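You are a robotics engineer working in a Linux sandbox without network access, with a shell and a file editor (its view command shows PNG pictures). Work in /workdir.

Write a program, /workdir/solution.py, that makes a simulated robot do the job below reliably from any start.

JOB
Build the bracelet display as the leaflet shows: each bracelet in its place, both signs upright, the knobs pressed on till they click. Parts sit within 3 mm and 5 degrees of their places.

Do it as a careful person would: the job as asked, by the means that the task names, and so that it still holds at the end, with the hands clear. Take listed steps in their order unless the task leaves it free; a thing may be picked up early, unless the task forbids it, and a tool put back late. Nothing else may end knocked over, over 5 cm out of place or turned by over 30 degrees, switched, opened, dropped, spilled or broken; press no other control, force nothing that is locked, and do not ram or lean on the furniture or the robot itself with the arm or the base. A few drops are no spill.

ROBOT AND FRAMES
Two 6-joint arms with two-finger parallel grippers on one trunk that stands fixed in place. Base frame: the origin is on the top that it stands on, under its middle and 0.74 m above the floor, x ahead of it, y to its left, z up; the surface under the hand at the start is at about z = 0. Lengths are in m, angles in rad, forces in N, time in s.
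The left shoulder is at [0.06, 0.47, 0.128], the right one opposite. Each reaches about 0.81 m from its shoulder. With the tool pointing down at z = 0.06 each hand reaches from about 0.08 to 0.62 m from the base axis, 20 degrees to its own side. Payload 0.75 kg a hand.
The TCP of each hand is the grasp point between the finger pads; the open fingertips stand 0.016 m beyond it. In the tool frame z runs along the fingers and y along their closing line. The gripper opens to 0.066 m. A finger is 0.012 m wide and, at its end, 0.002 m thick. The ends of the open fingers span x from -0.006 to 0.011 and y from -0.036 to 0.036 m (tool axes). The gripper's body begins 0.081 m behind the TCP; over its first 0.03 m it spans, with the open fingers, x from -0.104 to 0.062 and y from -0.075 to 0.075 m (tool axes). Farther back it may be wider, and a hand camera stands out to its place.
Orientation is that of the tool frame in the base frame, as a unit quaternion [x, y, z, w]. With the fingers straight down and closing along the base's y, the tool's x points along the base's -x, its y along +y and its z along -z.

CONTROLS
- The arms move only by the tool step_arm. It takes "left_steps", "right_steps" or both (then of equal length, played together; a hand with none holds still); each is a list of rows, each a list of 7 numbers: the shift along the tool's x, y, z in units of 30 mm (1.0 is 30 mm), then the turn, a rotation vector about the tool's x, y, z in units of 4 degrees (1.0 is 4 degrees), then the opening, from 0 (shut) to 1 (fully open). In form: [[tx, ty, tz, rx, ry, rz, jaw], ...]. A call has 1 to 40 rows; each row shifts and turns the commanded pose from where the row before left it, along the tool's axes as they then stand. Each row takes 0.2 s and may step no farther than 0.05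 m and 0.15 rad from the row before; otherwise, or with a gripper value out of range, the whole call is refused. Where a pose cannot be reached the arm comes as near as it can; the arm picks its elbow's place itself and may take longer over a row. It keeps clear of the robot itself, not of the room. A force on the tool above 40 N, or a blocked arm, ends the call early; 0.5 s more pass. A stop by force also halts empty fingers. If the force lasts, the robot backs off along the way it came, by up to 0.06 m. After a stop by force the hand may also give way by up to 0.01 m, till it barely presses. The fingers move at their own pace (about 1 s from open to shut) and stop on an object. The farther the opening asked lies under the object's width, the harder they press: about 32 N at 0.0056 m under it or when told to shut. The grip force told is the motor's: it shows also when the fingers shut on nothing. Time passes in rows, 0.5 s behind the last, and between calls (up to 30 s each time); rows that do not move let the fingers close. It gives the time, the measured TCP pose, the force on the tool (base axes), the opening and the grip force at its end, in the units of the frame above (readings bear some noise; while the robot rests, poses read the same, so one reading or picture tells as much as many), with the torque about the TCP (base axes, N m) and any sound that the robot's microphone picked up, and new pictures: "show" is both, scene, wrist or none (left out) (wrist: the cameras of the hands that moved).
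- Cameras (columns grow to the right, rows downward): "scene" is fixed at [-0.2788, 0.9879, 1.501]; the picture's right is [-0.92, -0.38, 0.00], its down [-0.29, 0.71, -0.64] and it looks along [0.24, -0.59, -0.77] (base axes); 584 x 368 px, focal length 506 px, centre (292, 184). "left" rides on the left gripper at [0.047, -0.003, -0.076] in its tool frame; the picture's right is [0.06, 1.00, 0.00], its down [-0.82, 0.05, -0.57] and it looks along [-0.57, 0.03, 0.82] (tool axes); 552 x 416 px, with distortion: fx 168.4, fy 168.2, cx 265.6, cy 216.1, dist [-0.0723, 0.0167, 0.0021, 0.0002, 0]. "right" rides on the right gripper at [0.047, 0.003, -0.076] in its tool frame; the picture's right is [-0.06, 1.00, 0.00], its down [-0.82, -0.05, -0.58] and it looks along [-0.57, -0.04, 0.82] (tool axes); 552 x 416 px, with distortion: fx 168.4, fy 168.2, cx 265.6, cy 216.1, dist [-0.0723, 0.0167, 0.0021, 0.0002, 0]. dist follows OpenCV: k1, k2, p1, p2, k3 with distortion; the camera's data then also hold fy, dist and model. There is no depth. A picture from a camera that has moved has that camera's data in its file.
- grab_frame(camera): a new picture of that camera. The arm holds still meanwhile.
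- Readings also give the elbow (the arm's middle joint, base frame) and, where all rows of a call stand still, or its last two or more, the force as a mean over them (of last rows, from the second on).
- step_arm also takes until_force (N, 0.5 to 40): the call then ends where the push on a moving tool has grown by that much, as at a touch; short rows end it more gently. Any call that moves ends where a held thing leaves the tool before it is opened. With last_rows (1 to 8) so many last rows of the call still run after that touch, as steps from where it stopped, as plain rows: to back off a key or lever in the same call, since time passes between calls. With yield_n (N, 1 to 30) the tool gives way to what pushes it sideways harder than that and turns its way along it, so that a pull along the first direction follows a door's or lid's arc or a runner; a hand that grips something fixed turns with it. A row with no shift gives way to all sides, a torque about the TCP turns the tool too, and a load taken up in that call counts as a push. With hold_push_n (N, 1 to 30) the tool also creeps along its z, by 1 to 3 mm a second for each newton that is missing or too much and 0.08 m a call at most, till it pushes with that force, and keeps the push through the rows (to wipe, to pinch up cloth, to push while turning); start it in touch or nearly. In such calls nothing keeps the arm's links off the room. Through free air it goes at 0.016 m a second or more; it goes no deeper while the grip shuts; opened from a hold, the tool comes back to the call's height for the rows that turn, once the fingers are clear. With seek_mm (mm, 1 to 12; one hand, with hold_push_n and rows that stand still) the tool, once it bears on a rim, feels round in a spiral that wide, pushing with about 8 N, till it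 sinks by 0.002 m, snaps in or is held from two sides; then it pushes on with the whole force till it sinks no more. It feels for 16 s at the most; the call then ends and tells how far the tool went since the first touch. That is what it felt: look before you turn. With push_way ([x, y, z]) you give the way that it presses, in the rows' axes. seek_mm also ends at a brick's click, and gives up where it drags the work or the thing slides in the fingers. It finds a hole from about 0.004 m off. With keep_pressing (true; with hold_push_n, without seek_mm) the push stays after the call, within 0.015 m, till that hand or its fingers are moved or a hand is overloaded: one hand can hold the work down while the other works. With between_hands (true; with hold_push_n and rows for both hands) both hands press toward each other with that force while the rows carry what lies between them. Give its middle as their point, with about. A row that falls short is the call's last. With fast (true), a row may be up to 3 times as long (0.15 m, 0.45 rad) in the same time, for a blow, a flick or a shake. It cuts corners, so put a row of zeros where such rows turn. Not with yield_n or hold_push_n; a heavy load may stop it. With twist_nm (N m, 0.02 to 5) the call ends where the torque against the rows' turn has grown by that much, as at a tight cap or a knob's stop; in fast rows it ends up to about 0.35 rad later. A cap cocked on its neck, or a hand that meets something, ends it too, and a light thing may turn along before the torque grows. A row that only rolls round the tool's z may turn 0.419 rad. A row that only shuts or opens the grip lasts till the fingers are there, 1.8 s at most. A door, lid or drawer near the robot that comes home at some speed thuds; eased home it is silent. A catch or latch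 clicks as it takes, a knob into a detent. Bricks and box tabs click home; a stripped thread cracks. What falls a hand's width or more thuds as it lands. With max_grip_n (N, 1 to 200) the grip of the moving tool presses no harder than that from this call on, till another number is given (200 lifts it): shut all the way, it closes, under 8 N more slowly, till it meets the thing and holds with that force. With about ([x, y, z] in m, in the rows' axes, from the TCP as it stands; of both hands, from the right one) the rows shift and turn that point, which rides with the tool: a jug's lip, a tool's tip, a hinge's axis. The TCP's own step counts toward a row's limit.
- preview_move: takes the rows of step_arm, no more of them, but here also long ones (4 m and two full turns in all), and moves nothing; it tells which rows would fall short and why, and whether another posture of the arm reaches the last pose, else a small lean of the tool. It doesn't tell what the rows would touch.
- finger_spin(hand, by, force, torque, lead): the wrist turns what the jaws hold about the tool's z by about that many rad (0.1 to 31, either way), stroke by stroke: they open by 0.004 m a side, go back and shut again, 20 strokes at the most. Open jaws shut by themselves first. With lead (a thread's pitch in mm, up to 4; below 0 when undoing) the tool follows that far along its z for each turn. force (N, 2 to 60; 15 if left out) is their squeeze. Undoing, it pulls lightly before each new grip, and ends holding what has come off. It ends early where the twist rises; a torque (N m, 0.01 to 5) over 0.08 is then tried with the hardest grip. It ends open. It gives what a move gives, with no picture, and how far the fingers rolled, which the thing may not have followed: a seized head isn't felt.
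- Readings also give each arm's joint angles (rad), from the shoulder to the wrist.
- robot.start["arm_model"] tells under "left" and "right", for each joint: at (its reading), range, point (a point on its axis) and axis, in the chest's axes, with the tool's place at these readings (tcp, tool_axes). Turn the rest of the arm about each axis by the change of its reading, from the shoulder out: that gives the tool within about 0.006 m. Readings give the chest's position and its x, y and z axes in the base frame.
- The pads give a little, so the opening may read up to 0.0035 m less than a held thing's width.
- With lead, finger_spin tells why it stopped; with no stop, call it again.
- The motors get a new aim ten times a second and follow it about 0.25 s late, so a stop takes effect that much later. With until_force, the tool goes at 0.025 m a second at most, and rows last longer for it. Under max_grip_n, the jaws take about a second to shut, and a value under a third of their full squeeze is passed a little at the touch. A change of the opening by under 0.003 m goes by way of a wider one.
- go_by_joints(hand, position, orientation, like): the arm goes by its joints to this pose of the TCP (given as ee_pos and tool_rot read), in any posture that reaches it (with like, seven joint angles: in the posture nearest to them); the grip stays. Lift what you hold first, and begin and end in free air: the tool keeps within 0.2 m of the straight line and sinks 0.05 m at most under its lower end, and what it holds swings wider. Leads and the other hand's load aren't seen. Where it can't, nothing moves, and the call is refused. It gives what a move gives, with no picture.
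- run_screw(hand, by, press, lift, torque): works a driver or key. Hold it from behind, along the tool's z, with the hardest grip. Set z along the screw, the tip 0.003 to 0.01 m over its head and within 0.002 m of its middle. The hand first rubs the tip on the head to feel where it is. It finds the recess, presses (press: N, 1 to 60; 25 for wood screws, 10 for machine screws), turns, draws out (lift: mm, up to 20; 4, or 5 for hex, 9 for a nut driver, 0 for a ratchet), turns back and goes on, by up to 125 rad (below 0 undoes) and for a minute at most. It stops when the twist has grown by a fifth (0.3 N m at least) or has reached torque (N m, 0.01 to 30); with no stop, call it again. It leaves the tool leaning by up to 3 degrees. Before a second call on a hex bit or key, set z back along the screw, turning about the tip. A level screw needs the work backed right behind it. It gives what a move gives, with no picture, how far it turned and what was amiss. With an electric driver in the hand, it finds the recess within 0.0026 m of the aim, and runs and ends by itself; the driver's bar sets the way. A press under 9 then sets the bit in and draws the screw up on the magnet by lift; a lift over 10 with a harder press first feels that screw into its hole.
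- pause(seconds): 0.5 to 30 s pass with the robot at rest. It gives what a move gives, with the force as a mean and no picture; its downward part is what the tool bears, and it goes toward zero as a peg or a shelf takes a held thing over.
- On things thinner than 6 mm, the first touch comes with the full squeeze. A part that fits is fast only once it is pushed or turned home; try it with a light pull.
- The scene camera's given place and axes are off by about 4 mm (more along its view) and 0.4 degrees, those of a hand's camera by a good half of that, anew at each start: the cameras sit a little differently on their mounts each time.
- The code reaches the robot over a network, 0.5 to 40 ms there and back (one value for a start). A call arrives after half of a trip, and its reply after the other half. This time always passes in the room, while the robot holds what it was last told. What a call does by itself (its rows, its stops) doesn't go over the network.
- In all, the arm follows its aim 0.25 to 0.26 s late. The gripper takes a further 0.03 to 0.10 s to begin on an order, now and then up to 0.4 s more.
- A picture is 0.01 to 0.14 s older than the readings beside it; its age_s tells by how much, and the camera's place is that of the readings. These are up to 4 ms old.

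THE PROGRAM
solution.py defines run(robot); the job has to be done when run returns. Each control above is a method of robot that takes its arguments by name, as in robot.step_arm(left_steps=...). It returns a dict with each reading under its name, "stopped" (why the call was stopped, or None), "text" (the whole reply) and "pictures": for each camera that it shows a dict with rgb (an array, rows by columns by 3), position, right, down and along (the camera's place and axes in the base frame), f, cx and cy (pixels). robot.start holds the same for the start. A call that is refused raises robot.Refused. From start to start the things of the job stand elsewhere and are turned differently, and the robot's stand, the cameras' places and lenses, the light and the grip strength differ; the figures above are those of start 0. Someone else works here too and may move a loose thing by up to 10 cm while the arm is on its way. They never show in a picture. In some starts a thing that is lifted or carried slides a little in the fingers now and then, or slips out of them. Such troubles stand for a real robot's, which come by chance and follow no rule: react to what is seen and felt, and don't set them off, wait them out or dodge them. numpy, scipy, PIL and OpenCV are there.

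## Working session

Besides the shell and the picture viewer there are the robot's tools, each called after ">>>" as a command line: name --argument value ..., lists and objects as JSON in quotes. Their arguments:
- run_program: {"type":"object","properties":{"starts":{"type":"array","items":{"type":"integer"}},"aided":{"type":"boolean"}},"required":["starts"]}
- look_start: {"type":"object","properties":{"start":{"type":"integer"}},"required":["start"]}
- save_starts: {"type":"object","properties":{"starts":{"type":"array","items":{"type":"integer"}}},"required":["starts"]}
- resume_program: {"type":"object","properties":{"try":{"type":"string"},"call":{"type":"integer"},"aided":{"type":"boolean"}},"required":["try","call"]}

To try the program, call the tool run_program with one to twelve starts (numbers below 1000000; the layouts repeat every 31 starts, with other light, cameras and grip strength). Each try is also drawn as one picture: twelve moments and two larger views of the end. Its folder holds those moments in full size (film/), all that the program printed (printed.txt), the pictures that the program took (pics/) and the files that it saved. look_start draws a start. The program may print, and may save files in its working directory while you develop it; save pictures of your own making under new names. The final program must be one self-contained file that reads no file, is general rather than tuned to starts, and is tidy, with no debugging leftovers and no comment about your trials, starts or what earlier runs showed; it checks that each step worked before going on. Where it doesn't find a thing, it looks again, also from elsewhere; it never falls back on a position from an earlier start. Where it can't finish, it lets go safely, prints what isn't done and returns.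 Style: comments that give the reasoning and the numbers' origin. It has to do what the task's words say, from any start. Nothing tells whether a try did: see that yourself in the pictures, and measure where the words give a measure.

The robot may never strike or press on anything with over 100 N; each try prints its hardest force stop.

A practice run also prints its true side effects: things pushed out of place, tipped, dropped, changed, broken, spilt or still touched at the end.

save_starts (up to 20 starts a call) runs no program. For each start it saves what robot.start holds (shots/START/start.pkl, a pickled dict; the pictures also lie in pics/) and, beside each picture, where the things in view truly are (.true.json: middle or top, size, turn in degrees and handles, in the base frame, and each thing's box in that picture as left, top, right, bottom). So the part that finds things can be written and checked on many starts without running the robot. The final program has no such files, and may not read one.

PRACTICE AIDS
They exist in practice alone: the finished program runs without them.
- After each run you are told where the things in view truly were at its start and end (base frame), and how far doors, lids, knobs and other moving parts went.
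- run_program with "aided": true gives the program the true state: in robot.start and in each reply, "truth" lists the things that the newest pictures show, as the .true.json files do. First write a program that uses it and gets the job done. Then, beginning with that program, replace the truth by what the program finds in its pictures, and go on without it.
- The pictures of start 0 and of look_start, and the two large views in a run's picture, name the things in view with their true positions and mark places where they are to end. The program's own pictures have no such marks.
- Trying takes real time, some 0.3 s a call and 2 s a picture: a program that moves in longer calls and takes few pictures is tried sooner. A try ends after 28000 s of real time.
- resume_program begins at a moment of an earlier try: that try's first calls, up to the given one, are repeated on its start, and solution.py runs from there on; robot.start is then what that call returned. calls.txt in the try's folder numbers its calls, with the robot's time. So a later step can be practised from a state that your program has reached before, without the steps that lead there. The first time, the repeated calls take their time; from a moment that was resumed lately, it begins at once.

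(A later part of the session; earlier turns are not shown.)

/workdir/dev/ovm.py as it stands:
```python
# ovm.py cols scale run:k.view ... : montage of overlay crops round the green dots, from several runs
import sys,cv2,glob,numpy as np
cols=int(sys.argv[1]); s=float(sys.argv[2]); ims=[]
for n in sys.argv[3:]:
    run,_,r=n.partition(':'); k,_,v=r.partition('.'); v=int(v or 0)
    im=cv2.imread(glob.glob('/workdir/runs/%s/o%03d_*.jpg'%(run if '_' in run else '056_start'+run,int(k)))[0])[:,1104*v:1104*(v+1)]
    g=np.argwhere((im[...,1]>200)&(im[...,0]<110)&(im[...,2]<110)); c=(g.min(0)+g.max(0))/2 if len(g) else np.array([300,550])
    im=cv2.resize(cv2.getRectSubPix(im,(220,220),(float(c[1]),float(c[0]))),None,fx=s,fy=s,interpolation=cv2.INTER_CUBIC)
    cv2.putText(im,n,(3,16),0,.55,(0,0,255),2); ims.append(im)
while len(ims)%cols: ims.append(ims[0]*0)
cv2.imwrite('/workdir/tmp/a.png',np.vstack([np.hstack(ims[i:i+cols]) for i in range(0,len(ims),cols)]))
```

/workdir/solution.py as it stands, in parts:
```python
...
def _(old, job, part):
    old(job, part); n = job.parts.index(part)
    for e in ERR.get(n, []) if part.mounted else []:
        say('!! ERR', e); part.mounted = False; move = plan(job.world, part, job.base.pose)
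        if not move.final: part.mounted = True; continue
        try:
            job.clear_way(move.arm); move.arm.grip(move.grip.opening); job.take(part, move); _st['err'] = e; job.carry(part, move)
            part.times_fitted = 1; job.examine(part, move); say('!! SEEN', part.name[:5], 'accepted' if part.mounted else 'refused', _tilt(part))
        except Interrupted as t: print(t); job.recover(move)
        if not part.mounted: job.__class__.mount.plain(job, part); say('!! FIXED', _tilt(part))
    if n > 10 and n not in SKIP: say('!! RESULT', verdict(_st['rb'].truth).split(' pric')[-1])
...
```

>>> run_program --starts '[275,306,337,368,291,322,285,316,282,286,287,289]' --aided true

```text
start 275: the program ran to its end; ended at 1344 s after 1054 calls; force stops 0; side effects: none; picture: runs/057_start275/film.png
truly, at the start (base frame, m): display base middle [0.355, -0.027, 0.022], turned 85.0 degrees; display roll middle [0.265, 0.197, 0.049], turned -77.0 degrees; display roll middle [0.238, -0.188, 0.049], turned 147.0 degrees; purple bracelet middle [0.128, -0.215, 0.009], turned 21.0 degrees; teal bracelet middle [0.169, 0.138, 0.009], turned 115.0 degrees; pink bracelet middle [0.379, -0.334, 0.009], turned -8.0 degrees; yellow bracelet middle [0.571, 0.184, 0.009], turned 1.0 degrees; white bracelet middle [0.401, 0.206, 0.009], turned -178.0 degrees; grey bracelet middle [0.52, -0.345, 0.009], turned 5.0 degrees; top bar middle [0.129, -0.024, 0.01], turned -44.0 degrees; header sign middle [0.221, -0.366, 0.035], turned -72.0 degrees; price sign middle [0.165, -0.385, 0.03], turned -72.0 degrees; brass knob middle [0.494, -0.082, 0.011], turned -77.0 degrees; brass knob middle [0.474, 0.079, 0.011], turned 158.0 degrees; bar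 rest middle [0.224, -0.069, 0.006], turned -71.0 degrees; hand crank middle [0.404, 0.32, 0.031], turned -180.0 degrees
truly, at the end (base frame, m): display base middle [0.353, -0.031, 0.022], turned 85.0 degrees; display roll middle [0.345, 0.032, 0.071], turned 140.0 degrees; display roll middle [0.333, -0.091, 0.071], turned -41.0 degrees; purple bracelet middle [0.336, -0.09, 0.031], turned 20.0 degrees; teal bracelet middle [0.347, 0.03, 0.031], turned -29.0 degrees; pink bracelet middle [0.337, -0.091, 0.049], turned -5.0 degrees; yellow bracelet middle [0.349, 0.031, 0.049], turned -6.0 degrees; white bracelet middle [0.337, -0.093, 0.067], turned -30.0 degrees; grey bracelet middle [0.348, 0.032, 0.067], turned 20.0 degrees; top bar middle [0.338, -0.029, 0.11], turned -95.0 degrees; header sign middle [0.222, -0.366, 0.035], turned -72.0 degrees; price sign middle [0.403, -0.037, 0.042], turned -95.0 degrees; brass knob middle [0.333, -0.091, 0.121], turned -57.0 degrees; brass knob middle [0.345, 0.032, 0.121], turned 150.0 degrees; cover plate middle [0.26, 0.397, 0.013], turned -90.0 degrees; sign holder middle [0.194, -0.375, 0.01], turned -72.0 degrees

start 306: the program ran to its end; ended at 1302 s after 1054 calls; force stops 0; side effects: none; picture: runs/057_start306/film.png
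truly, at the start (base frame, m): display base middle [0.355, -0.027, 0.022], turned 85.0 degrees; display roll middle [0.265, 0.197, 0.049], turned -77.0 degrees; display roll middle [0.237, -0.188, 0.049], turned 147.0 degrees; purple bracelet middle [0.128, -0.215, 0.009], turned 21.0 degrees; teal bracelet middle [0.169, 0.138, 0.009], turned 115.0 degrees; pink bracelet middle [0.379, -0.334, 0.009], turned -8.0 degrees; yellow bracelet middle [0.571, 0.184, 0.009], turned 1.0 degrees; white bracelet middle [0.401, 0.206, 0.009], turned -178.0 degrees; grey bracelet middle [0.519, -0.345, 0.009], turned 5.0 degrees; top bar middle [0.129, -0.024, 0.01], turned -44.0 degrees; header sign middle [0.221, -0.366, 0.035], turned -72.0 degrees; brass knob middle [0.494, -0.082, 0.011], turned -77.0 degrees; brass knob middle [0.474, 0.079, 0.011], turned 158.0 degrees; bar rest middle [0.224, -0.069, 0.006], turned -71.0 degrees; hand crank middle [0.404, 0.32, 0.031], turned -180.0 degrees; sign holder middle [0.193, -0.376, 0.01], turned -72.0 degrees
truly, at the end (base frame, m): display base middle [0.355, -0.026, 0.022], turned 86.0 degrees; display roll middle [0.346, 0.037, 0.071], turned 139.0 degrees; display roll middle [0.336, -0.087, 0.071], turned -37.0 degrees; purple bracelet middle [0.338, -0.087, 0.031], turned 21.0 degrees; teal bracelet middle [0.347, 0.037, 0.031], turned -28.0 degrees; pink bracelet middle [0.339, -0.087, 0.049], turned -5.0 degrees; yellow bracelet middle [0.349, 0.038, 0.049], turned -3.0 degrees; white bracelet middle [0.338, -0.088, 0.067], turned -30.0 degrees; grey bracelet middle [0.348, 0.041, 0.067], turned 24.0 degrees; top bar middle [0.341, -0.025, 0.11], turned -94.0 degrees; header sign middle [0.341, -0.026, 0.135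], turned -94.0 degrees; price sign middle [0.399, -0.029, 0.042], turned 86.0 degrees; brass knob middle [0.336, -0.087, 0.121], turned -48.0 degrees; brass knob middle [0.346, 0.037, 0.121], turned 154.0 degrees; cover plate middle [0.26, 0.397, 0.013], turned -90.0 degrees; sign holder middle [0.196, -0.375, 0.01], turned -71.0 degrees

start 337: the program ran to its end; ended at 1297 s after 1023 calls; force stops 0; side effects: none; picture: runs/057_start337/film.png
truly, at the start (base frame, m): display base middle [0.355, -0.027, 0.022], turned 85.0 degrees; display roll middle [0.265, 0.197, 0.049], turned -77.0 degrees; display roll middle [0.237, -0.188, 0.049], turned 147.0 degrees; purple bracelet middle [0.128, -0.215, 0.009], turned 21.0 degrees; teal bracelet middle [0.169, 0.138, 0.009], turned 115.0 degrees; pink bracelet middle [0.379, -0.334, 0.009], turned -8.0 degrees; yellow bracelet middle [0.571, 0.184, 0.009], turned 1.0 degrees; white bracelet middle [0.401, 0.206, 0.009], turned -178.0 degrees; grey bracelet middle [0.519, -0.345, 0.009], turned 5.0 degrees; top bar middle [0.129, -0.024, 0.01], turned -44.0 degrees; header sign middle [0.221, -0.366, 0.035], turned -72.0 degrees; price sign middle [0.164, -0.385, 0.03], turned -72.0 degrees; brass knob middle [0.494, -0.082, 0.011], turned -77.0 degrees; brass knob middle [0.474, 0.079, 0.011], turned 158.0 degrees; hand crank middle [0.404, 0.32, 0.031], turned -180.0 degrees; bar rest middle [0.224, -0.069, 0.006], turned -71.0 degrees
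truly, at the end (base frame, m): display base middle [0.355, -0.027, 0.022], turned 85.0 degrees; display roll middle [0.347, 0.036, 0.071], turned 131.0 degrees; display roll middle [0.336, -0.088, 0.071], turned -33.0 degrees; purple bracelet middle [0.338, -0.087, 0.031], turned 20.0 degrees; teal bracelet middle [0.349, 0.035, 0.031], turned -29.0 degrees; pink bracelet middle [0.339, -0.088, 0.049], turned -5.0 degrees; yellow bracelet middle [0.349, 0.036, 0.049], turned -4.0 degrees; white bracelet middle [0.338, -0.089, 0.067], turned -30.0 degrees; grey bracelet middle [0.348, 0.039, 0.067], turned 22.0 degrees; top bar middle [0.342, -0.025, 0.11], turned -95.0 degrees; header sign middle [0.341, -0.025, 0.135], turned -94.0 degrees; price sign middle [0.399, -0.031, 0.042], turned 86.0 degrees; brass knob middle [0.336, -0.088, 0.121], turned -53.0 degrees; brass knob middle [0.347, 0.036, 0.121], turned 156.0 degrees; cover plate middle [0.26, 0.397, 0.013], turned -90.0 degrees; sign holder middle [0.193, -0.376, 0.01], turned -72.0 degrees

start 368: the program ran to its end; ended at 1454 s after 1203 calls; force stops 0; side effects: none; picture: runs/057_start368/film.png
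truly, at the start (base frame, m): display base middle [0.355, -0.027, 0.022], turned 85.0 degrees; display roll middle [0.265, 0.197, 0.049], turned -77.0 degrees; display roll middle [0.238, -0.188, 0.049], turned 147.0 degrees; purple bracelet middle [0.128, -0.215, 0.009], turned 21.0 degrees; teal bracelet middle [0.169, 0.138, 0.009], turned 115.0 degrees; pink bracelet middle [0.379, -0.334, 0.009], turned -8.0 degrees; yellow bracelet middle [0.571, 0.184, 0.009], turned 1.0 degrees; white bracelet middle [0.401, 0.206, 0.009], turned -178.0 degrees; grey bracelet middle [0.52, -0.345, 0.009], turned 5.0 degrees; top bar middle [0.129, -0.024, 0.01], turned -44.0 degrees; header sign middle [0.221, -0.366, 0.035], turned -72.0 degrees; price sign middle [0.165, -0.385, 0.03], turned -72.0 degrees; brass knob middle [0.494, -0.082, 0.011], turned -77.0 degrees; brass knob middle [0.474, 0.079, 0.011], turned 158.0 degrees; bar rest middle [0.224, -0.069, 0.006], turned -71.0 degrees; hand crank middle [0.404, 0.32, 0.031], turned -180.0 degrees
truly, at the end (base frame, m): display base middle [0.355, -0.027, 0.022], turned 85.0 degrees; display roll middle [0.346, 0.036, 0.071], turned 133.0 degrees; display roll middle [0.336, -0.088, 0.071], turned -36.0 degrees; purple bracelet middle [0.338, -0.088, 0.031], turned 20.0 degrees; teal bracelet middle [0.349, 0.034, 0.031], turned -30.0 degrees; pink bracelet middle [0.339, -0.088, 0.049], turned -5.0 degrees; yellow bracelet middle [0.35, 0.035, 0.049], turned -5.0 degrees; white bracelet middle [0.338, -0.09, 0.067], turned -30.0 degrees; grey bracelet middle [0.349, 0.037, 0.067], turned 21.0 degrees; top bar middle [0.341, -0.026, 0.11], turned -95.0 degrees; header sign middle [0.341, -0.027, 0.135],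 turned -95.0 degrees; price sign middle [0.399, -0.031, 0.042], turned -95.0 degrees; brass knob middle [0.336, -0.088, 0.121], turned -56.0 degrees; brass knob middle [0.346, 0.036, 0.121], turned 153.0 degrees; cover plate middle [0.26, 0.397, 0.013], turned -90.0 degrees; sign holder middle [0.193, -0.376, 0.01], turned -71.0 degrees

start 291: the program ran to its end; ended at 1690 s after 1209 calls; force stops 0; side effects: none; picture: runs/057_start291/film.png
truly, at the start (base frame, m): display base middle [0.378, -0.14, 0.022], turned -175.0 degrees; display roll middle [0.073, -0.117, 0.049], turned -176.0 degrees; display roll middle [0.197, -0.459, 0.049], turned 99.0 degrees; purple bracelet middle [0.096, -0.336, 0.009], turned -167.0 degrees; teal bracelet middle [0.261, 0.015, 0.009], turned -107.0 degrees; pink bracelet middle [0.373, -0.289, 0.009], turned -48.0 degrees; yellow bracelet middle [0.448, 0.002, 0.009], turned 70.0 degrees; white bracelet middle [0.512, 0.114, 0.009], turned 97.0 degrees; grey bracelet middle [0.378, -0.48, 0.009], turned -19.0 degrees; top bar middle [0.12, 0.081, 0.01], turned -12.0 degrees; header sign middle [0.261, -0.359, 0.035], turned -96.0 degrees; price sign middle [0.201, -0.353, 0.03], turned -96.0 degrees; brass knob middle [0.336, 0.071, 0.011], turned 74.0 degrees; brass knob middle [0.334, 0.005, 0.011], turned -162.0 degrees; hand crank middle [0.404, 0.22, 0.031], turned -180.0 degrees; sign holder middle [0.231, -0.356, 0.01], turned -96.0 degrees
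truly, at the end (base frame, m): display base middle [0.378, -0.14, 0.022], turned -175.0 degrees; display roll middle [0.441, -0.148, 0.071], turned 110.0 degrees; display roll middle [0.318, -0.159, 0.071], turned 15.0 degrees; purple bracelet middle [0.44, -0.145, 0.031], turned 119.0 degrees; teal bracelet middle [0.319, -0.156, 0.031], turned 70.0 degrees; pink bracelet middle [0.441, -0.145, 0.049], turned 95.0 degrees; yellow bracelet middle [0.316, -0.156, 0.049], turned 94.0 degrees; white bracelet middle [0.442, -0.145, 0.067], turned 70.0 degrees; grey bracelet middle [0.316, -0.156, 0.067], turned 120.0 degrees; top bar middle [0.379, -0.153, 0.11], turned -175.0 degrees; header sign middle [0.261, -0.359, 0.035], turned -96.0 degrees; price sign middle [0.376, -0.116, 0.029], turned 5.0 degrees; brass knob middle [0.441, -0.148, 0.121], turned 20.0 degrees; brass knob middle [0.318, -0.159, 0.121], turned 144.0 degrees; sign holder middle [0.231, -0.356, 0.01], turned -96.0 degrees; twister base middle [0.315, 0.54, 0.029], turned -90.0 degrees

start 322: the program ran to its end; ended at 1234 s after 999 calls; force stops 0; side effects: none; picture: runs/057_start322/film.png
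truly, at the start (base frame, m): display base middle [0.378, -0.14, 0.022], turned -175.0 degrees; display roll middle [0.073, -0.117, 0.049], turned -176.0 degrees; display roll middle [0.197, -0.459, 0.049], turned 99.0 degrees; purple bracelet middle [0.096, -0.336, 0.009], turned -167.0 degrees; teal bracelet middle [0.261, 0.015, 0.009], turned -107.0 degrees; pink bracelet middle [0.373, -0.289, 0.009], turned -48.0 degrees; yellow bracelet middle [0.448, 0.002, 0.009], turned 70.0 degrees; white bracelet middle [0.512, 0.114, 0.009], turned 97.0 degrees; grey bracelet middle [0.378, -0.48, 0.009], turned -19.0 degrees; top bar middle [0.12, 0.081, 0.01], turned -12.0 degrees; header sign middle [0.261, -0.359, 0.035], turned -96.0 degrees; price sign middle [0.201, -0.353, 0.03], turned -96.0 degrees; brass knob middle [0.336, 0.071, 0.011], turned 74.0 degrees; brass knob middle [0.334, 0.005, 0.011], turned -162.0 degrees; hand crank middle [0.404, 0.22, 0.031], turned -180.0 degrees; bar rest middle [0.21, -0.18, 0.006], turned -90.0 degrees
truly, at the end (base frame, m): display base middle [0.378, -0.14, 0.022], turned -175.0 degrees; display roll middle [0.317, -0.159, 0.071], turned 13.0 degrees; purple bracelet middle [0.439, -0.146, 0.031], turned 120.0 degrees; teal bracelet middle [0.318, -0.156, 0.031], turned 70.0 degrees; pink bracelet middle [0.44, -0.146, 0.049], turned 95.0 degrees; yellow bracelet middle [0.316, -0.157, 0.049], turned 94.0 degrees; white bracelet middle [0.441, -0.146, 0.067], turned 69.0 degrees; grey bracelet middle [0.316, -0.157, 0.067], turned 120.0 degrees; top bar middle [0.379, -0.154, 0.11], turned -175.0 degrees; header sign middle [0.379, -0.155, 0.135], turned 5.0 degrees; price sign middle [0.374, -0.096, 0.042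], turned 5.0 degrees; brass knob middle [0.441, -0.149, 0.121], turned 46.0 degrees; brass knob middle [0.317, -0.159, 0.121], turned 141.0 degrees; sign holder middle [0.232, -0.356, 0.01], turned -97.0 degrees; twister base middle [0.315, 0.54, 0.029], turned -90.0 degrees; cord hook middle [0.39, 0.375, 0.029], turned -90.0 degrees

start 285: the program ran to its end; ended at 1202 s after 991 calls; force stops 0; side effects: none; picture: runs/057_start285/film.png
truly, at the start (base frame, m): display base middle [0.385, -0.048, 0.022], turned -125.0 degrees; display roll middle [0.492, 0.243, 0.049], turned 49.0 degrees; display roll middle [0.412, -0.464, 0.049], turned -138.0 degrees; purple bracelet middle [0.054, -0.173, 0.009], turned 36.0 degrees; teal bracelet middle [0.104, 0.254, 0.009], turned -94.0 degrees; pink bracelet middle [0.464, -0.29, 0.009], turned -7.0 degrees; yellow bracelet middle [0.331, 0.159, 0.009], turned -12.0 degrees; white bracelet middle [0.228, 0.163, 0.009], turned 92.0 degrees; grey bracelet middle [0.289, -0.264, 0.009], turned 105.0 degrees; top bar middle [0.105, 0.075, 0.01], turned -98.0 degrees; header sign middle [0.203, -0.357, 0.035], turned -82.0 degrees; price sign middle [0.143, -0.365, 0.03], turned -82.0 degrees; brass knob middle [0.449, 0.143, 0.011], turned 46.0 degrees; brass knob middle [0.133, -0.047, 0.011], turned 96.0 degrees; hand crank middle [0.404, 0.32, 0.031], turned -180.0 degrees; cord hook middle [0.39, 0.375, 0.029], turned -90.0 degrees
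truly, at the end (base frame, m): display base middle [0.385, -0.048, 0.022], turned -125.0 degrees; display roll middle [0.432, -0.006, 0.071], turned 18.0 degrees; display roll middle [0.361, -0.107, 0.071], turned -171.0 degrees; purple bracelet middle [0.428, -0.006, 0.031], turned 170.0 degrees; teal bracelet middle [0.36, -0.106, 0.031], turned 120.0 degrees; pink bracelet middle [0.43, -0.006, 0.049], turned 145.0 degrees; yellow bracelet middle [0.358, -0.104, 0.049], turned 144.0 degrees; white bracelet middle [0.431, -0.003, 0.067], turned 120.0 degrees; grey bracelet middle [0.359, -0.106, 0.067], turned 169.0 degrees; top bar middle [0.396, -0.056, 0.11], turned -125.0 degrees; header sign middle [0.397, -0.055, 0.135], turned 55.0 degrees; price sign middle [0.349, -0.023, 0.042], turned 55.0 degrees; brass knob middle [0.432, -0.006, 0.121], turned 85.0 degrees; brass knob middle [0.361, -0.107, 0.121], turned 62.0 degrees; cover plate middle [0.26, 0.397, 0.013], turned -90.0 degrees; cord hook middle [0.39, 0.475, 0.029], turned -90.0 degrees

start 316: the program ran to its end; ended at 1238 s after 1048 calls; force stops 0; side effects: none; picture: runs/057_start316/film.png
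truly, at the start (base frame, m): display base middle [0.385, -0.048, 0.022], turned -125.0 degrees; display roll middle [0.492, 0.243, 0.049], turned 49.0 degrees; display roll middle [0.412, -0.464, 0.049], turned -138.0 degrees; purple bracelet middle [0.054, -0.173, 0.009], turned 36.0 degrees; teal bracelet middle [0.104, 0.254, 0.009], turned -94.0 degrees; pink bracelet middle [0.464, -0.29, 0.009], turned -7.0 degrees; yellow bracelet middle [0.331, 0.159, 0.009], turned -12.0 degrees; white bracelet middle [0.228, 0.163, 0.009], turned 92.0 degrees; grey bracelet middle [0.289, -0.264, 0.009], turned 105.0 degrees; top bar middle [0.105, 0.075, 0.01], turned -98.0 degrees; header sign middle [0.203, -0.357, 0.035], turned -82.0 degrees; price sign middle [0.143, -0.365, 0.03], turned -82.0 degrees; brass knob middle [0.449, 0.143, 0.011], turned 46.0 degrees; brass knob middle [0.133, -0.047, 0.011], turned 96.0 degrees; hand crank middle [0.404, 0.32, 0.031], turned -180.0 degrees; cord hook middle [0.39, 0.375, 0.029], turned -90.0 degrees
truly, at the end (base frame, m): display base middle [0.384, -0.047, 0.022], turned -124.0 degrees; display roll middle [0.431, -0.003, 0.071], turned 72.0 degrees; display roll middle [0.361, -0.106, 0.071], turned -176.0 degrees; purple bracelet middle [0.428, -0.003, 0.031], turned 171.0 degrees; teal bracelet middle [0.359, -0.104, 0.031], turned 121.0 degrees; pink bracelet middle [0.429, -0.002, 0.049], turned 147.0 degrees; yellow bracelet middle [0.358, -0.104, 0.049], turned 146.0 degrees; white bracelet middle [0.429, 0.0, 0.067], turned 120.0 degrees; grey bracelet middle [0.358, -0.105, 0.067], turned 171.0 degrees; top bar middle [0.395, -0.054, 0.11], turned -124.0 degrees; header sign middle [0.395, -0.053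, 0.135], turned 56.0 degrees; price sign middle [0.348, -0.022, 0.042], turned 56.0 degrees; brass knob middle [0.431, -0.003, 0.121], turned 76.0 degrees; brass knob middle [0.361, -0.106, 0.121], turned 60.0 degrees; cover plate middle [0.26, 0.397, 0.013], turned -90.0 degrees; cord hook middle [0.39, 0.425, 0.029], turned -90.0 degrees

start 282: the program ran to its end; ended at 1425 s after 1205 calls; force stops 0; side effects: none; picture: runs/057_start282/film.png
truly, at the start (base frame, m): display base middle [0.329, -0.089, 0.022], turned -84.0 degrees; display roll middle [0.222, 0.217, 0.049], turned -112.0 degrees; display roll middle [0.396, -0.26, 0.049], turned -112.0 degrees; purple bracelet middle [0.331, -0.434, 0.009], turned -174.0 degrees; teal bracelet middle [0.078, 0.119, 0.009], turned -17.0 degrees; pink bracelet middle [0.052, -0.219, 0.009], turned -169.0 degrees; yellow bracelet middle [0.422, 0.236, 0.009], turned 167.0 degrees; white bracelet middle [0.184, 0.094, 0.009], turned -127.0 degrees; grey bracelet middle [0.21, -0.285, 0.009], turned 164.0 degrees; top bar middle [0.153, -0.136, 0.022], turned -169.0 degrees; header sign middle [0.239, -0.398, 0.035], turned -66.0 degrees; price sign middle [0.185, -0.423, 0.03], turned -66.0 degrees; brass knob middle [0.1, 0.024, 0.011], turned -13.0 degrees; brass knob middle [0.143, 0.004, 0.011], turned 83.0 degrees; hand crank middle [0.354, 0.32, 0.031], turned -180.0 degrees; sign holder middle [0.212, -0.411, 0.01], turned -66.0 degrees
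truly, at the end (base frame, m): display base middle [0.329, -0.089, 0.022], turned -83.0 degrees; display roll middle [0.336, -0.026, 0.071], turned -69.0 degrees; display roll middle [0.35, -0.149, 0.071], turned -170.0 degrees; purple bracelet middle [0.334, -0.028, 0.031], turned -150.0 degrees; teal bracelet middle [0.347, -0.148, 0.031], turned 161.0 degrees; pink bracelet middle [0.333, -0.026, 0.049], turned -174.0 degrees; yellow bracelet middle [0.347, -0.15, 0.049], turned -173.0 degrees; white bracelet middle [0.333, -0.025, 0.067], turned 161.0 degrees; grey bracelet middle [0.347, -0.15, 0.067], turned -148.0 degrees; top bar middle [0.344, -0.087, 0.11], turned -83.0 degrees; header sign middle [0.344, -0.088, 0.135], turned 96.0 degrees; price sign middle [0.285, -0.093, 0.042], turned 97.0 degrees; brass knob middle [0.336, -0.026, 0.121], turned -70.0 degrees; brass knob middle [0.35, -0.149, 0.121], turned 91.0 degrees; cord hook middle [0.34, 0.475, 0.029], turned -90.0 degrees; cord hook middle [0.34, 0.425, 0.029], turned -90.0 degrees

start 286: the program ran to its end; ended at 1201 s after 985 calls; force stops 0; side effects: none; picture: runs/057_start286/film.png
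truly, at the start (base frame, m): display base middle [0.406, -0.085, 0.022], turned -107.0 degrees; display roll middle [0.496, 0.262, 0.049], turned -56.0 degrees; display roll middle [0.273, -0.476, 0.049], turned 51.0 degrees; purple bracelet middle [0.247, -0.192, 0.009], turned 24.0 degrees; teal bracelet middle [0.202, 0.159, 0.009], turned 90.0 degrees; pink bracelet middle [0.446, -0.402, 0.009], turned -76.0 degrees; yellow bracelet middle [0.435, 0.162, 0.009], turned -9.0 degrees; white bracelet middle [0.322, 0.149, 0.009], turned 44.0 degrees; grey bracelet middle [0.418, -0.302, 0.009], turned 162.0 degrees; top bar middle [0.187, -0.008, 0.016], turned -3.0 degrees; header sign middle [0.24, -0.363, 0.035], turned -95.0 degrees; price sign middle [0.181, -0.358, 0.03], turned -95.0 degrees; brass knob middle [0.483, 0.083, 0.011], turned 172.0 degrees; brass knob middle [0.127, 0.164, 0.011], turned 38.0 degrees; bar rest middle [0.199, -0.074, 0.006], turned -105.0 degrees; hand crank middle [0.404, 0.32, 0.031], turned -180.0 degrees
truly, at the end (base frame, m): display base middle [0.406, -0.085, 0.022], turned -107.0 degrees; display roll middle [0.438, -0.03, 0.071], turned -41.0 degrees; display roll middle [0.401, -0.148, 0.071], turned 48.0 degrees; purple bracelet middle [0.435, -0.031, 0.031], turned -172.0 degrees; teal bracelet middle [0.399, -0.147, 0.031], turned 137.0 degrees; pink bracelet middle [0.437, -0.029, 0.049], turned 163.0 degrees; yellow bracelet middle [0.398, -0.148, 0.049], turned 163.0 degrees; white bracelet middle [0.436, -0.027, 0.067], turned 138.0 degrees; grey bracelet middle [0.398, -0.148, 0.067], turned -172.0 degrees; top bar middle [0.419, -0.089, 0.11], turned 72.0 degrees; header sign middle [0.419, -0.088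, 0.135], turned 72.0 degrees; price sign middle [0.364, -0.073, 0.042], turned 73.0 degrees; brass knob middle [0.401, -0.148, 0.121], turned -166.0 degrees; brass knob middle [0.438, -0.03, 0.121], turned 21.0 degrees; cover plate middle [0.26, 0.397, 0.013], turned -90.0 degrees; sign holder middle [0.212, -0.361, 0.01], turned -94.0 degrees

start 287: the program ran to its end; ended at 1316 s after 1053 calls; force stops 0; side effects: none; picture: runs/057_start287/film.png
truly, at the start (base frame, m): display base middle [0.402, -0.116, 0.022], turned -112.0 degrees; display roll middle [0.357, 0.2, 0.049], turned -88.0 degrees; display roll middle [0.04, -0.311, 0.049], turned -103.0 degrees; purple bracelet middle [0.111, -0.165, 0.009], turned 67.0 degrees; teal bracelet middle [0.108, 0.062, 0.009], turned -84.0 degrees; pink bracelet middle [0.548, -0.337, 0.009], turned 33.0 degrees; yellow bracelet middle [0.338, 0.095, 0.009], turned -166.0 degrees; white bracelet middle [0.231, 0.087, 0.009], turned 56.0 degrees; grey bracelet middle [0.329, -0.363, 0.009], turned 162.0 degrees; top bar middle [0.181, -0.056, 0.017], turned -174.0 degrees; header sign middle [0.211, -0.289, 0.035], turned -89.0 degrees; price sign middle [0.151, -0.29, 0.03], turned -89.0 degrees; brass knob middle [0.387, 0.273, 0.011], turned 82.0 degrees; brass knob middle [0.127, 0.134, 0.011], turned 70.0 degrees; bar rest middle [0.21, -0.08, 0.006], turned -90.0 degrees; sign holder middle [0.181, -0.29, 0.01], turned -89.0 degrees
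truly, at the end (base frame, m): display base middle [0.402, -0.117, 0.022], turned -111.0 degrees; display roll middle [0.437, -0.065, 0.071], turned -58.0 degrees; display roll middle [0.392, -0.18, 0.071], turned -90.0 degrees; purple bracelet middle [0.434, -0.065, 0.031], turned -176.0 degrees; teal bracelet middle [0.391, -0.179, 0.031], turned 134.0 degrees; pink bracelet middle [0.434, -0.065, 0.049], turned 158.0 degrees; yellow bracelet middle [0.39, -0.179, 0.049], turned 159.0 degrees; white bracelet middle [0.436, -0.063, 0.067], turned 134.0 degrees; grey bracelet middle [0.39, -0.181, 0.067], turned -177.0 degrees; top bar middle [0.414, -0.122, 0.11], turned -111.0 degrees; header sign middle [0.415, -0.121, 0.135], turned 68.0 degrees; price sign middle [0.36, -0.103, 0.042], turned 69.0 degrees; brass knob middle [0.437, -0.065, 0.121], turned -70.0 degrees; brass knob middle [0.392, -0.18, 0.121], turned 57.0 degrees; cover plate middle [0.26, 0.397, 0.013], turned -90.0 degrees; cord hook middle [0.39, 0.475, 0.029], turned -90.0 degrees

start 289: the program ran to its end; ended at 1255 s after 1010 calls; force stops 0; side effects: none; picture: runs/057_start289/film.png
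truly, at the start (base frame, m): display base middle [0.393, -0.067, 0.022], turned 1.0 degrees; display roll middle [0.467, 0.248, 0.049], turned -164.0 degrees; display roll middle [0.446, -0.357, 0.049], turned -96.0 degrees; purple bracelet middle [0.088, -0.33, 0.009], turned 113.0 degrees; teal bracelet middle [0.203, 0.084, 0.009], turned -43.0 degrees; pink bracelet middle [0.376, -0.207, 0.009], turned -46.0 degrees; yellow bracelet middle [0.467, 0.096, 0.009], turned -96.0 degrees; white bracelet middle [0.357, 0.101, 0.009], turned -128.0 degrees; grey bracelet middle [0.364, -0.341, 0.009], turned -66.0 degrees; top bar middle [0.161, -0.102, 0.01], turned -91.0 degrees; header sign middle [0.268, -0.303, 0.035], turned -93.0 degrees; price sign middle [0.208, -0.3, 0.03], turned -93.0 degrees; brass knob middle [0.137, 0.257, 0.011], turned -119.0 degrees; brass knob middle [0.256, 0.179, 0.011], turned 55.0 degrees; hand crank middle [0.404, 0.32, 0.031], turned -180.0 degrees; bar rest middle [0.21, -0.08, 0.006], turned -90.0 degrees
truly, at the end (base frame, m): display base middle [0.394, -0.067, 0.022], turned 2.0 degrees; display roll middle [0.455, -0.051, 0.071], turned 95.0 degrees; display roll middle [0.332, -0.055, 0.071], turned 2.0 degrees; purple bracelet middle [0.333, -0.058, 0.031], turned -64.0 degrees; teal bracelet middle [0.454, -0.054, 0.031], turned -115.0 degrees; pink bracelet middle [0.332, -0.058, 0.049], turned -90.0 degrees; yellow bracelet middle [0.455, -0.055, 0.049], turned -88.0 degrees; white bracelet middle [0.33, -0.058, 0.067], turned -114.0 degrees; grey bracelet middle [0.457, -0.054, 0.067], turned -62.0 degrees; top bar middle [0.393, -0.053, 0.11], turned 1.0 degrees; header sign middle [0.392, -0.053, 0.135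], turned -179.0 degrees; price sign middle [0.394, -0.111, 0.042], turned -178.0 degrees; brass knob middle [0.455, -0.051, 0.121], turned 61.0 degrees; brass knob middle [0.332, -0.055, 0.121], turned 149.0 degrees; cover plate middle [0.26, 0.397, 0.013], turned -90.0 degrees; cord hook middle [0.39, 0.425, 0.029], turned -90.0 degrees
```

```bash
cd /workdir; for d in runs/057_*; do echo "== $d"; awk '/CHECKPOINT 11/,0' $d/out.txt | grep -E "^!! (SEEN|FIXED|LEAN|ERR|Giv|Not|price|head|the)" | sed -e 's/!! //; s/SEEN //; s/accepted/A/; s/refused/R/; s/price //; s/heade /h/' | uniq -c | awk '{c=$1; $1=""; printf "%s%s;", $0, (c>1?" x"c:"")}' | cut -c1-700; echo; grep VERDICT $d/out.txt | cut -c8-; done
```

```text
== runs/057_start275
 sign: it isn't where it was x23; Giving up: the sign won't go into its place.; Not done: sign, header sign;

 disp 0.8/0/-0/0 disp 0.5/0/-0/0 purp 0.7/0/0/0 teal 0.5/0/1/0 pink 0.9/0/0/0 yell 1.7/0/-1/0 whit 0.8/0/0/0 grey 1.2/0/0/0 top  1.3/0/0/0 bras 0.8/0/-0/0 bras 0.5/0/0/0 pric 6.1/0/0/6 head 356.0/-100/23/0
== runs/057_start282
 ERR 3; R [8]; FIXED [0]; ERR -3; R [7]; FIXED [0]; LEAN 9; R [7]; FIXED [0]; LEAN -9; A [0]; LEAN -9; A [0]; LEAN 9; A [0]; LEAN 9; hR [7]; FIXED [0];

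 disp 0.7/0/-0/0 disp 0.5/0/0/0 purp 1.5/0/-2/0 teal 0.6/0/-1/0 pink 0.6/0/-1/0 yell 0.9/0/0/0 whit 0.5/0/-1/0 grey 1.0/0/0/0 top  1.1/0/0/0 bras 0.7/0/-0/0 bras 0.5/0/-0/0 pric 1.4/0/0/0 head 1.3/0/-1/0
== runs/057_start285
 ERR 3; R [7]; FIXED [0]; ERR -3; R [8]; FIXED [0]; LEAN 9; A [0]; LEAN -9; A [0]; LEAN -9; R [7]; FIXED [0]; LEAN 9; R [7]; FIXED [0]; LEAN 9; hR [7]; FIXED [0];

 disp 0.8/0/-0/0 disp 0.2/0/-0/0 purp 1.7/0/0/0 teal 1.9/0/-0/0 pink 2.5/0/0/0 yell 1.2/0/-1/0 whit 0.6/0/-0/0 grey 1.1/0/-1/0 top  0.5/0/0/0 bras 0.8/0/0/0 bras 0.2/0/0/0 pric 0.7/0/0/0 head 1.2/0/0/0
== runs/057_start286
 ERR 3; R [8]; FIXED [0]; ERR -3; R [8]; FIXED [0]; LEAN 9; R [7]; FIXED [0]; LEAN -9; A [0]; LEAN -9; A [0]; LEAN 9; R [7]; FIXED [0]; LEAN 9; hR [7]; FIXED [0];

 disp 0.5/0/0/0 disp 0.5/0/0/0 purp 0.9/0/0/0 teal 0.7/0/-1/0 pink 2.4/0/0/0 yell 0.6/0/0/0 whit 1.1/0/0/0 grey 0.9/0/0/0 top  0.4/0/-1/0 bras 0.5/0/-0/0 bras 0.5/0/0/0 pric 1.2/0/0/0 head 1.2/0/-1/0
== runs/057_start287
 ERR 3; A [0]; ERR -3; R [7]; FIXED [0]; LEAN 9; R [7]; FIXED [0]; LEAN -9; R [7]; FIXED [0]; LEAN -9; R [7]; FIXED [0]; LEAN 9; R [7]; FIXED [0]; LEAN 9; hR [7]; FIXED [0];

 disp 0.9/0/-0/0 disp 0.9/0/0/0 purp 0.7/0/0/0 teal 1.3/0/0/0 pink 2.1/0/-1/0 yell 0.2/0/0/0 whit 1.3/0/0/0 grey 1.0/0/-1/0 top  1.1/0/0/0 bras 0.9/0/-0/0 bras 0.9/0/0/0 pric 2.0/0/0/0 head 1.0/0/-1/0
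== runs/057_start289
 ERR 3; R [7]; FIXED [0]; ERR -3; R [8]; FIXED [0]; LEAN 9; A [0]; LEAN -9; A [0]; LEAN -9; R [7]; FIXED [0]; LEAN 9; R [7]; FIXED [0]; LEAN 9; hA [0];

 disp 0.5/0/0/0 disp 0.5/0/0/0 purp 0.2/0/-1/0 teal 0.5/0/-2/0 pink 0.5/0/-2/0 yell 1.3/0/0/0 whit 0.3/0/-1/0 grey 0.5/0/1/0 top  0.5/0/-1/0 bras 0.5/0/-0/0 bras 0.5/0/-0/0 pric 1.6/0/0/0 head 1.5/0/-1/0
== runs/057_start291
 ERR 3; R [8]; FIXED [0]; ERR -3; R [7]; FIXED [0]; LEAN 9; R [7]; FIXED [0]; LEAN -9; R [5]; FIXED [0]; LEAN -9; R [7]; FIXED [0]; LEAN 9; R [7]; sign: it isn't where it was x24; Giving up: the sign won't go into its place.; Not done: sign, header sign;

 disp 0.5/0/0/0 disp 0.6/0/-0/0 purp 1.0/0/-1/0 teal 0.7/0/0/0 pink 0.6/0/0/0 yell 1.3/0/-1/0 whit 0.7/0/0/0 grey 0.8/0/0/0 top  1.0/0/0/0 bras 0.5/0/0/0 bras 0.6/0/0/0 pric 20.4/0/0/106 head 236.7/-100/79/0
== runs/057_start306
 ERR 3; R [8]; FIXED [0]; ERR -3; A [0]; LEAN 9; A [0]; LEAN -9; A [0]; LEAN -9; R [7]; FIXED [0]; LEAN 9; R [7]; FIXED [0]; LEAN 9; hR [7]; FIXED [0];

 disp 0.7/0/-0/0 disp 0.7/0/-0/0 purp 1.9/0/0/0 teal 1.9/0/1/0 pink 0.7/0/-1/0 yell 1.5/0/1/0 whit 1.4/0/-1/0 grey 3.0/0/3/0 top  0.0/0/0/0 bras 0.7/0/0/0 bras 0.7/0/-0/0 pric 0.4/0/0/0 head 1.0/0/0/0
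== runs/057_start316
 ERR 3; R [7]; FIXED [0]; ERR -3; R [8]; FIXED [0]; LEAN 9; R [7]; FIXED [0]; LEAN -9; A [0]; LEAN -9; A [0]; LEAN 9; A [0]; LEAN 9; hR [7]; FIXED [0];

 disp 0.8/0/0/0 disp 0.2/0/-0/0 purp 0.7/0/0/0 teal 0.5/0/0/0 pink 1.3/0/1/0 yell 0.7/0/0/0 whit 0.9/0/-1/0 grey 0.8/0/0/0 top  1.0/0/0/0 bras 0.8/0/0/0 bras 0.2/0/0/0 pric 0.9/0/0/0 head 1.9/0/0/0
== runs/057_start322
 ERR 3; R [8]; FIXED [0]; ERR -3; R [8]; FIXED [0]; LEAN 9; A [0]; LEAN -9; R [7]; FIXED [0]; LEAN -9; R [4]; FIXED [0]; LEAN 9; A [0]; LEAN 9; hR [7]; FIXED [0];

 disp 0.5/0/0/0 disp 0.6/0/-0/0 purp 0.5/0/0/0 teal 0.7/0/0/0 pink 0.8/0/0/0 yell 1.4/0/-1/0 whit 1.1/0/-1/0 grey 0.3/0/0/0 top  0.2/0/0/0 bras 0.5/0/-0/0 bras 0.6/0/0/0 pric 0.4/0/0/0 head 1.1/0/0/0
== runs/057_start337
 ERR 3; R [8]; FIXED [0]; ERR -3; R [8]; FIXED [0]; LEAN 9; R [7]; FIXED [0]; LEAN -9; A [0]; LEAN -9; A [0]; LEAN 9; R [7]; FIXED [0]; LEAN 9; hR [7]; FIXED [0];

 disp 0.6/0/0/0 disp 0.5/0/0/0 purp 0.7/0/0/0 teal 0.5/0/1/0 pink 0.4/0/0/0 yell 0.5/0/1/0 whit 0.3/0/0/0 grey 2.3/0/2/0 top  1.2/0/0/0 bras 0.6/0/-0/0 bras 0.5/0/-0/0 pric 0.4/0/1/0 head 0.8/0/1/0
== runs/057_start368
 ERR 3; R [7]; FIXED [0]; ERR -3; R [7]; FIXED [0]; LEAN 9; A [0]; LEAN -9; R [7]; FIXED [0]; LEAN -9; R [7]; FIXED [0]; LEAN 9; A [0]; LEAN 9; hR [7]; FIXED [0];

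 disp 0.6/0/-0/0 disp 0.5/0/0/0 purp 1.6/0/0/0 teal 0.5/0/0/0 pink 0.4/0/0/0 yell 0.9/0/0/0 whit 1.0/0/0/0 grey 0.3/0/1/0 top  0.2/0/0/0 bras 0.6/0/-0/0 bras 0.5/0/-0/0 pric 0.4/0/0/0 head 1.2/0/0/0
```

```bash
cd /workdir; awk '/CHECKPOINT 11/,0' runs/057_start275/out.txt | cut -c1-160 | head -60; echo ======; awk '/CHECKPOINT 11/,0' runs/057_start291/out.txt | cut -c1-160 | awk '/LEAN 9/{n++} n>=2' | head -50
```

```text
CHECKPOINT 11 call 694 t 786.5 cpu 33
price c694 r g0 y90 l-36 $9.2 relay[14.0 0.0] t0
 look#118 0.81 [-0.8 1.2 0.3][0.2 -0.1 0.1] T[0.0 0.2 -0.7]y-1
 last#119 0.79 [0.2 -1.1 -0.0][0.0 -0.0 -0.1]
 held#120 0.66 w48.9 [1.9 0.0 1.4][-0.0 3.3 -0.0]
 base#121 0.94 [0.5 0.4 -0.4]
 feel 9 3
 release [0.6 -0.3 -0.1]
price c733 r g0 y270 l12 $1.7 
 base#122 0.71/0.93 [0.1 0.1 0.0]
 letters 0.93 -0 1.0
 letters 0.88 0 1.0
 letters 0.80 -0 1.0
 look#123 0.66 [0.5 -0.2 -0.6][-0.1 0.6 0.1] T[-1.7 0.9 0.6]y-0
 base#124 0.90 [-0.2 -0.3 -0.2]
 held#125 0.81 w48.9 [-2.9 0.1 0.8][-0.0 -5.0 0.1] T[-3.3 0.4 1.1]y-0
 base#126 0.67 [-0.4 0.1 -0.7]
 feel 8 7 o7 o7 o5
 release [4.2 -2.6 -1.7]
 base#127 0.85/0.71 [0.4 0.1 -0.4]
 letters 0.32 -0 2.0
 letters 0.29 7 -4.8
 letters 0.44 -0 1.0
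 look#128 0.44 [-0.3 -2.1 -1.1][0.7 6.9 -0.1] T[3.6 0.2 1.3]y0t6
!! price sign: it isn't where it was
price c778 r g0 y90 l12 $1.7 
 base#129 0.69/0.92 [-0.1 -0.2 -0.4]
 letters 0.30 -3 -4.3
 letters 0.23 -3 -10.8
 letters 0.24 -6 -9.6
 look#130 0.22 [-0.6 4.3 1.0][-3.2 -0.1 -0.0] T[64.7 -13.4 -88.8]y0t6
!! price sign: it isn't where it was
price c786 r g0 y270 l0 $3.3 
 base#131 0.84/0.86 [-3.1 -1.0 -2.8]
 letters 0.32 -0 2.5
 letters 0.30 10 -15.0
 letters 0.48 -0 1.5
 look#132 0.48 [1.3 -1.8 -1.3][0.8 7.6 -0.1] T[1.7 -0.1 1.5]y0t6
!! price sign: it isn't where it was
!! find sign holder [188.9 -379.6 -1.9] T[-3.0 0.5 -0.1]y-0
price c806 r g0 y90 l-36 $8.8 relay[14.0 0.0] t0
 letters 0.21 -9 15.6
 letters 0.28 -10 16.0
 letters 0.20 -10 5.5
 look#133 0.20 [4.9 -5.5 4.4][-11.3 3.4 0.9]
!! price sign: it isn't where it was
price c816 r g0 y270 l-12 $1.6 
 base#134 0.72/0.82 [3.3 1.0 -0.5]
 letters 0.29 -3 -10.8
 letters 0.26 0 12.0
 letters 0.22 -6 -9.6
 look#135 0.29 [1.5 10.5 1.2][-3.0 0.6 0.3] T[62.1 -19.8 -89.1]y-0t6
!! price sign: it isn't where it was
price c824 r g0 y90 l0 $3.9 
 base#136 0.87/0.68 [-0.8 0.1 -0.0]
 letters 0.35 -0 2.5
 letters 0.32 9 -14.6
 letters 0.46 -0 1.5
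 look#137 0.46 [-0.6 -2.5 -0.6][0.7 6.8 0.2] T[3.8 0.5 0.7]y-0t6
!! price sign: it isn't where it was
======
!! LEAN 9
price c860 r g0 y270 l12 $0.7 
 base#176 0.95 [-0.2 -0.0 -1.3]
 held#177 0.81 w48.8 [-4.3 -0.1 1.1][0.1 -4.5 0.2] T[0.0 2.8 1.7]y0
 release [1.2 -3.5 -1.5]
 base#178 0.92/0.88 [0.1 -0.3 -1.0]
 letters 0.67 -0 0.5
 letters 0.39 0 0.0
 letters 0.90 -0 0.5
 look#179 0.89 [0.8 -1.0 -1.3][-6.7 -0.6 0.1] T[0.3 0.3 1.5]y-0t7
!! SEEN price refused [7]
price c877 r g0 y270 l12 $0.9 
 base#180 0.91/0.92 [0.2 0.0 -1.1]
 letters 0.67 -0 -1.0
 letters 0.39 0 -1.0
 letters 0.89 -0 -0.5
 look#181 0.85 [0.1 -0.3 -0.3][-0.3 -0.0 -0.0] T[0.2 0.5 1.8]y-0t7
 base#182 0.95 [-0.4 -0.2 -1.5]
 held#183 0.52 w48.9 [-3.1 0.0 0.7][-0.0 -0.1 0.1] T[-0.5 3.3 3.1]y-0t7
 base#184 0.94 [0.1 0.5 -1.2]
 feel 7 5
 release [-0.1 -0.1 5.5]
 base#185 0.90/0.92 [0.1 -0.1 -1.0]
 letters 0.26 -0 10.0
 letters 0.18 -0 -12.0
 letters 0.13 -3 -5.8
 look#186 0.21 [9.6 1.5 -0.4][-0.5 0.0 -0.0] T[-7.7 -22.0 -12.7]y0t106
!! price sign: it isn't where it was
price c913 r g0 y90 l12 $0.4 
 base#187 0.79/0.77 [0.2 0.4 -0.0]
 letters 0.22 -6 -9.6
 letters 0.26 -5 1.5
 letters 0.19 -7 -9.2
 look#188 0.26 [3.2 -0.2 2.1][7.5 -4.4 -1.4] T[-5.1 40.9 -102.8]y2t106
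!! price sign: it isn't where it was
price c921 r g0 y90 l-12 $0.8 
 base#189 0.95/0.91 [-0.4 -0.6 0.5]
 letters 0.27 -0 3.0
 letters 0.19 10 6.0
 letters 0.16 -0 3.0
 look#190 0.27 [1.2 1.4 0.2][-0.1 -0.2 -0.2] T[0.8 -21.8 -13.1]y0t106
!! price sign: it isn't where it was
!! find sign holder [241.5 -355.3 1.0] T[0.8 -0.1 2.0]y0
price c941 r g0 y90 l0 $1.2 
 letters 0.22 -9 12.1
 letters 0.22 -6 10.9
 letters 0.22 -9 12.1
 look#191 0.22 [-2.8 -6.2 14.2][-1.5 -13.2 -0.7] T[181.6 243.4 -15.4]y-78t106
!! price sign: it isn't where it was
price c951 r g0 y270 l-12 $0.5 
```

```bash
cd /workdir; python3 dev/ovm.py 4 1.6 057_start275:125 057_start275:126 057_start275:128.0 057_start275:128.1 057_start291:177 057_start291:181.1 057_start291:183 057_start291:184 057_start275:120 057_start275:132.0 057_start275:132.1 057_start291:186.1; grep -h -A0 "held#" runs/05[67]*/out.txt | grep " w4[89]" | awk '{print $2,$4,$5,$6,$7,$8,$9}' | tr -d '[]' | awk '{print ($2<-2||$2>2)?"big":"small"}' | sort | uniq -c
```

```text
     45 big
    159 small
```

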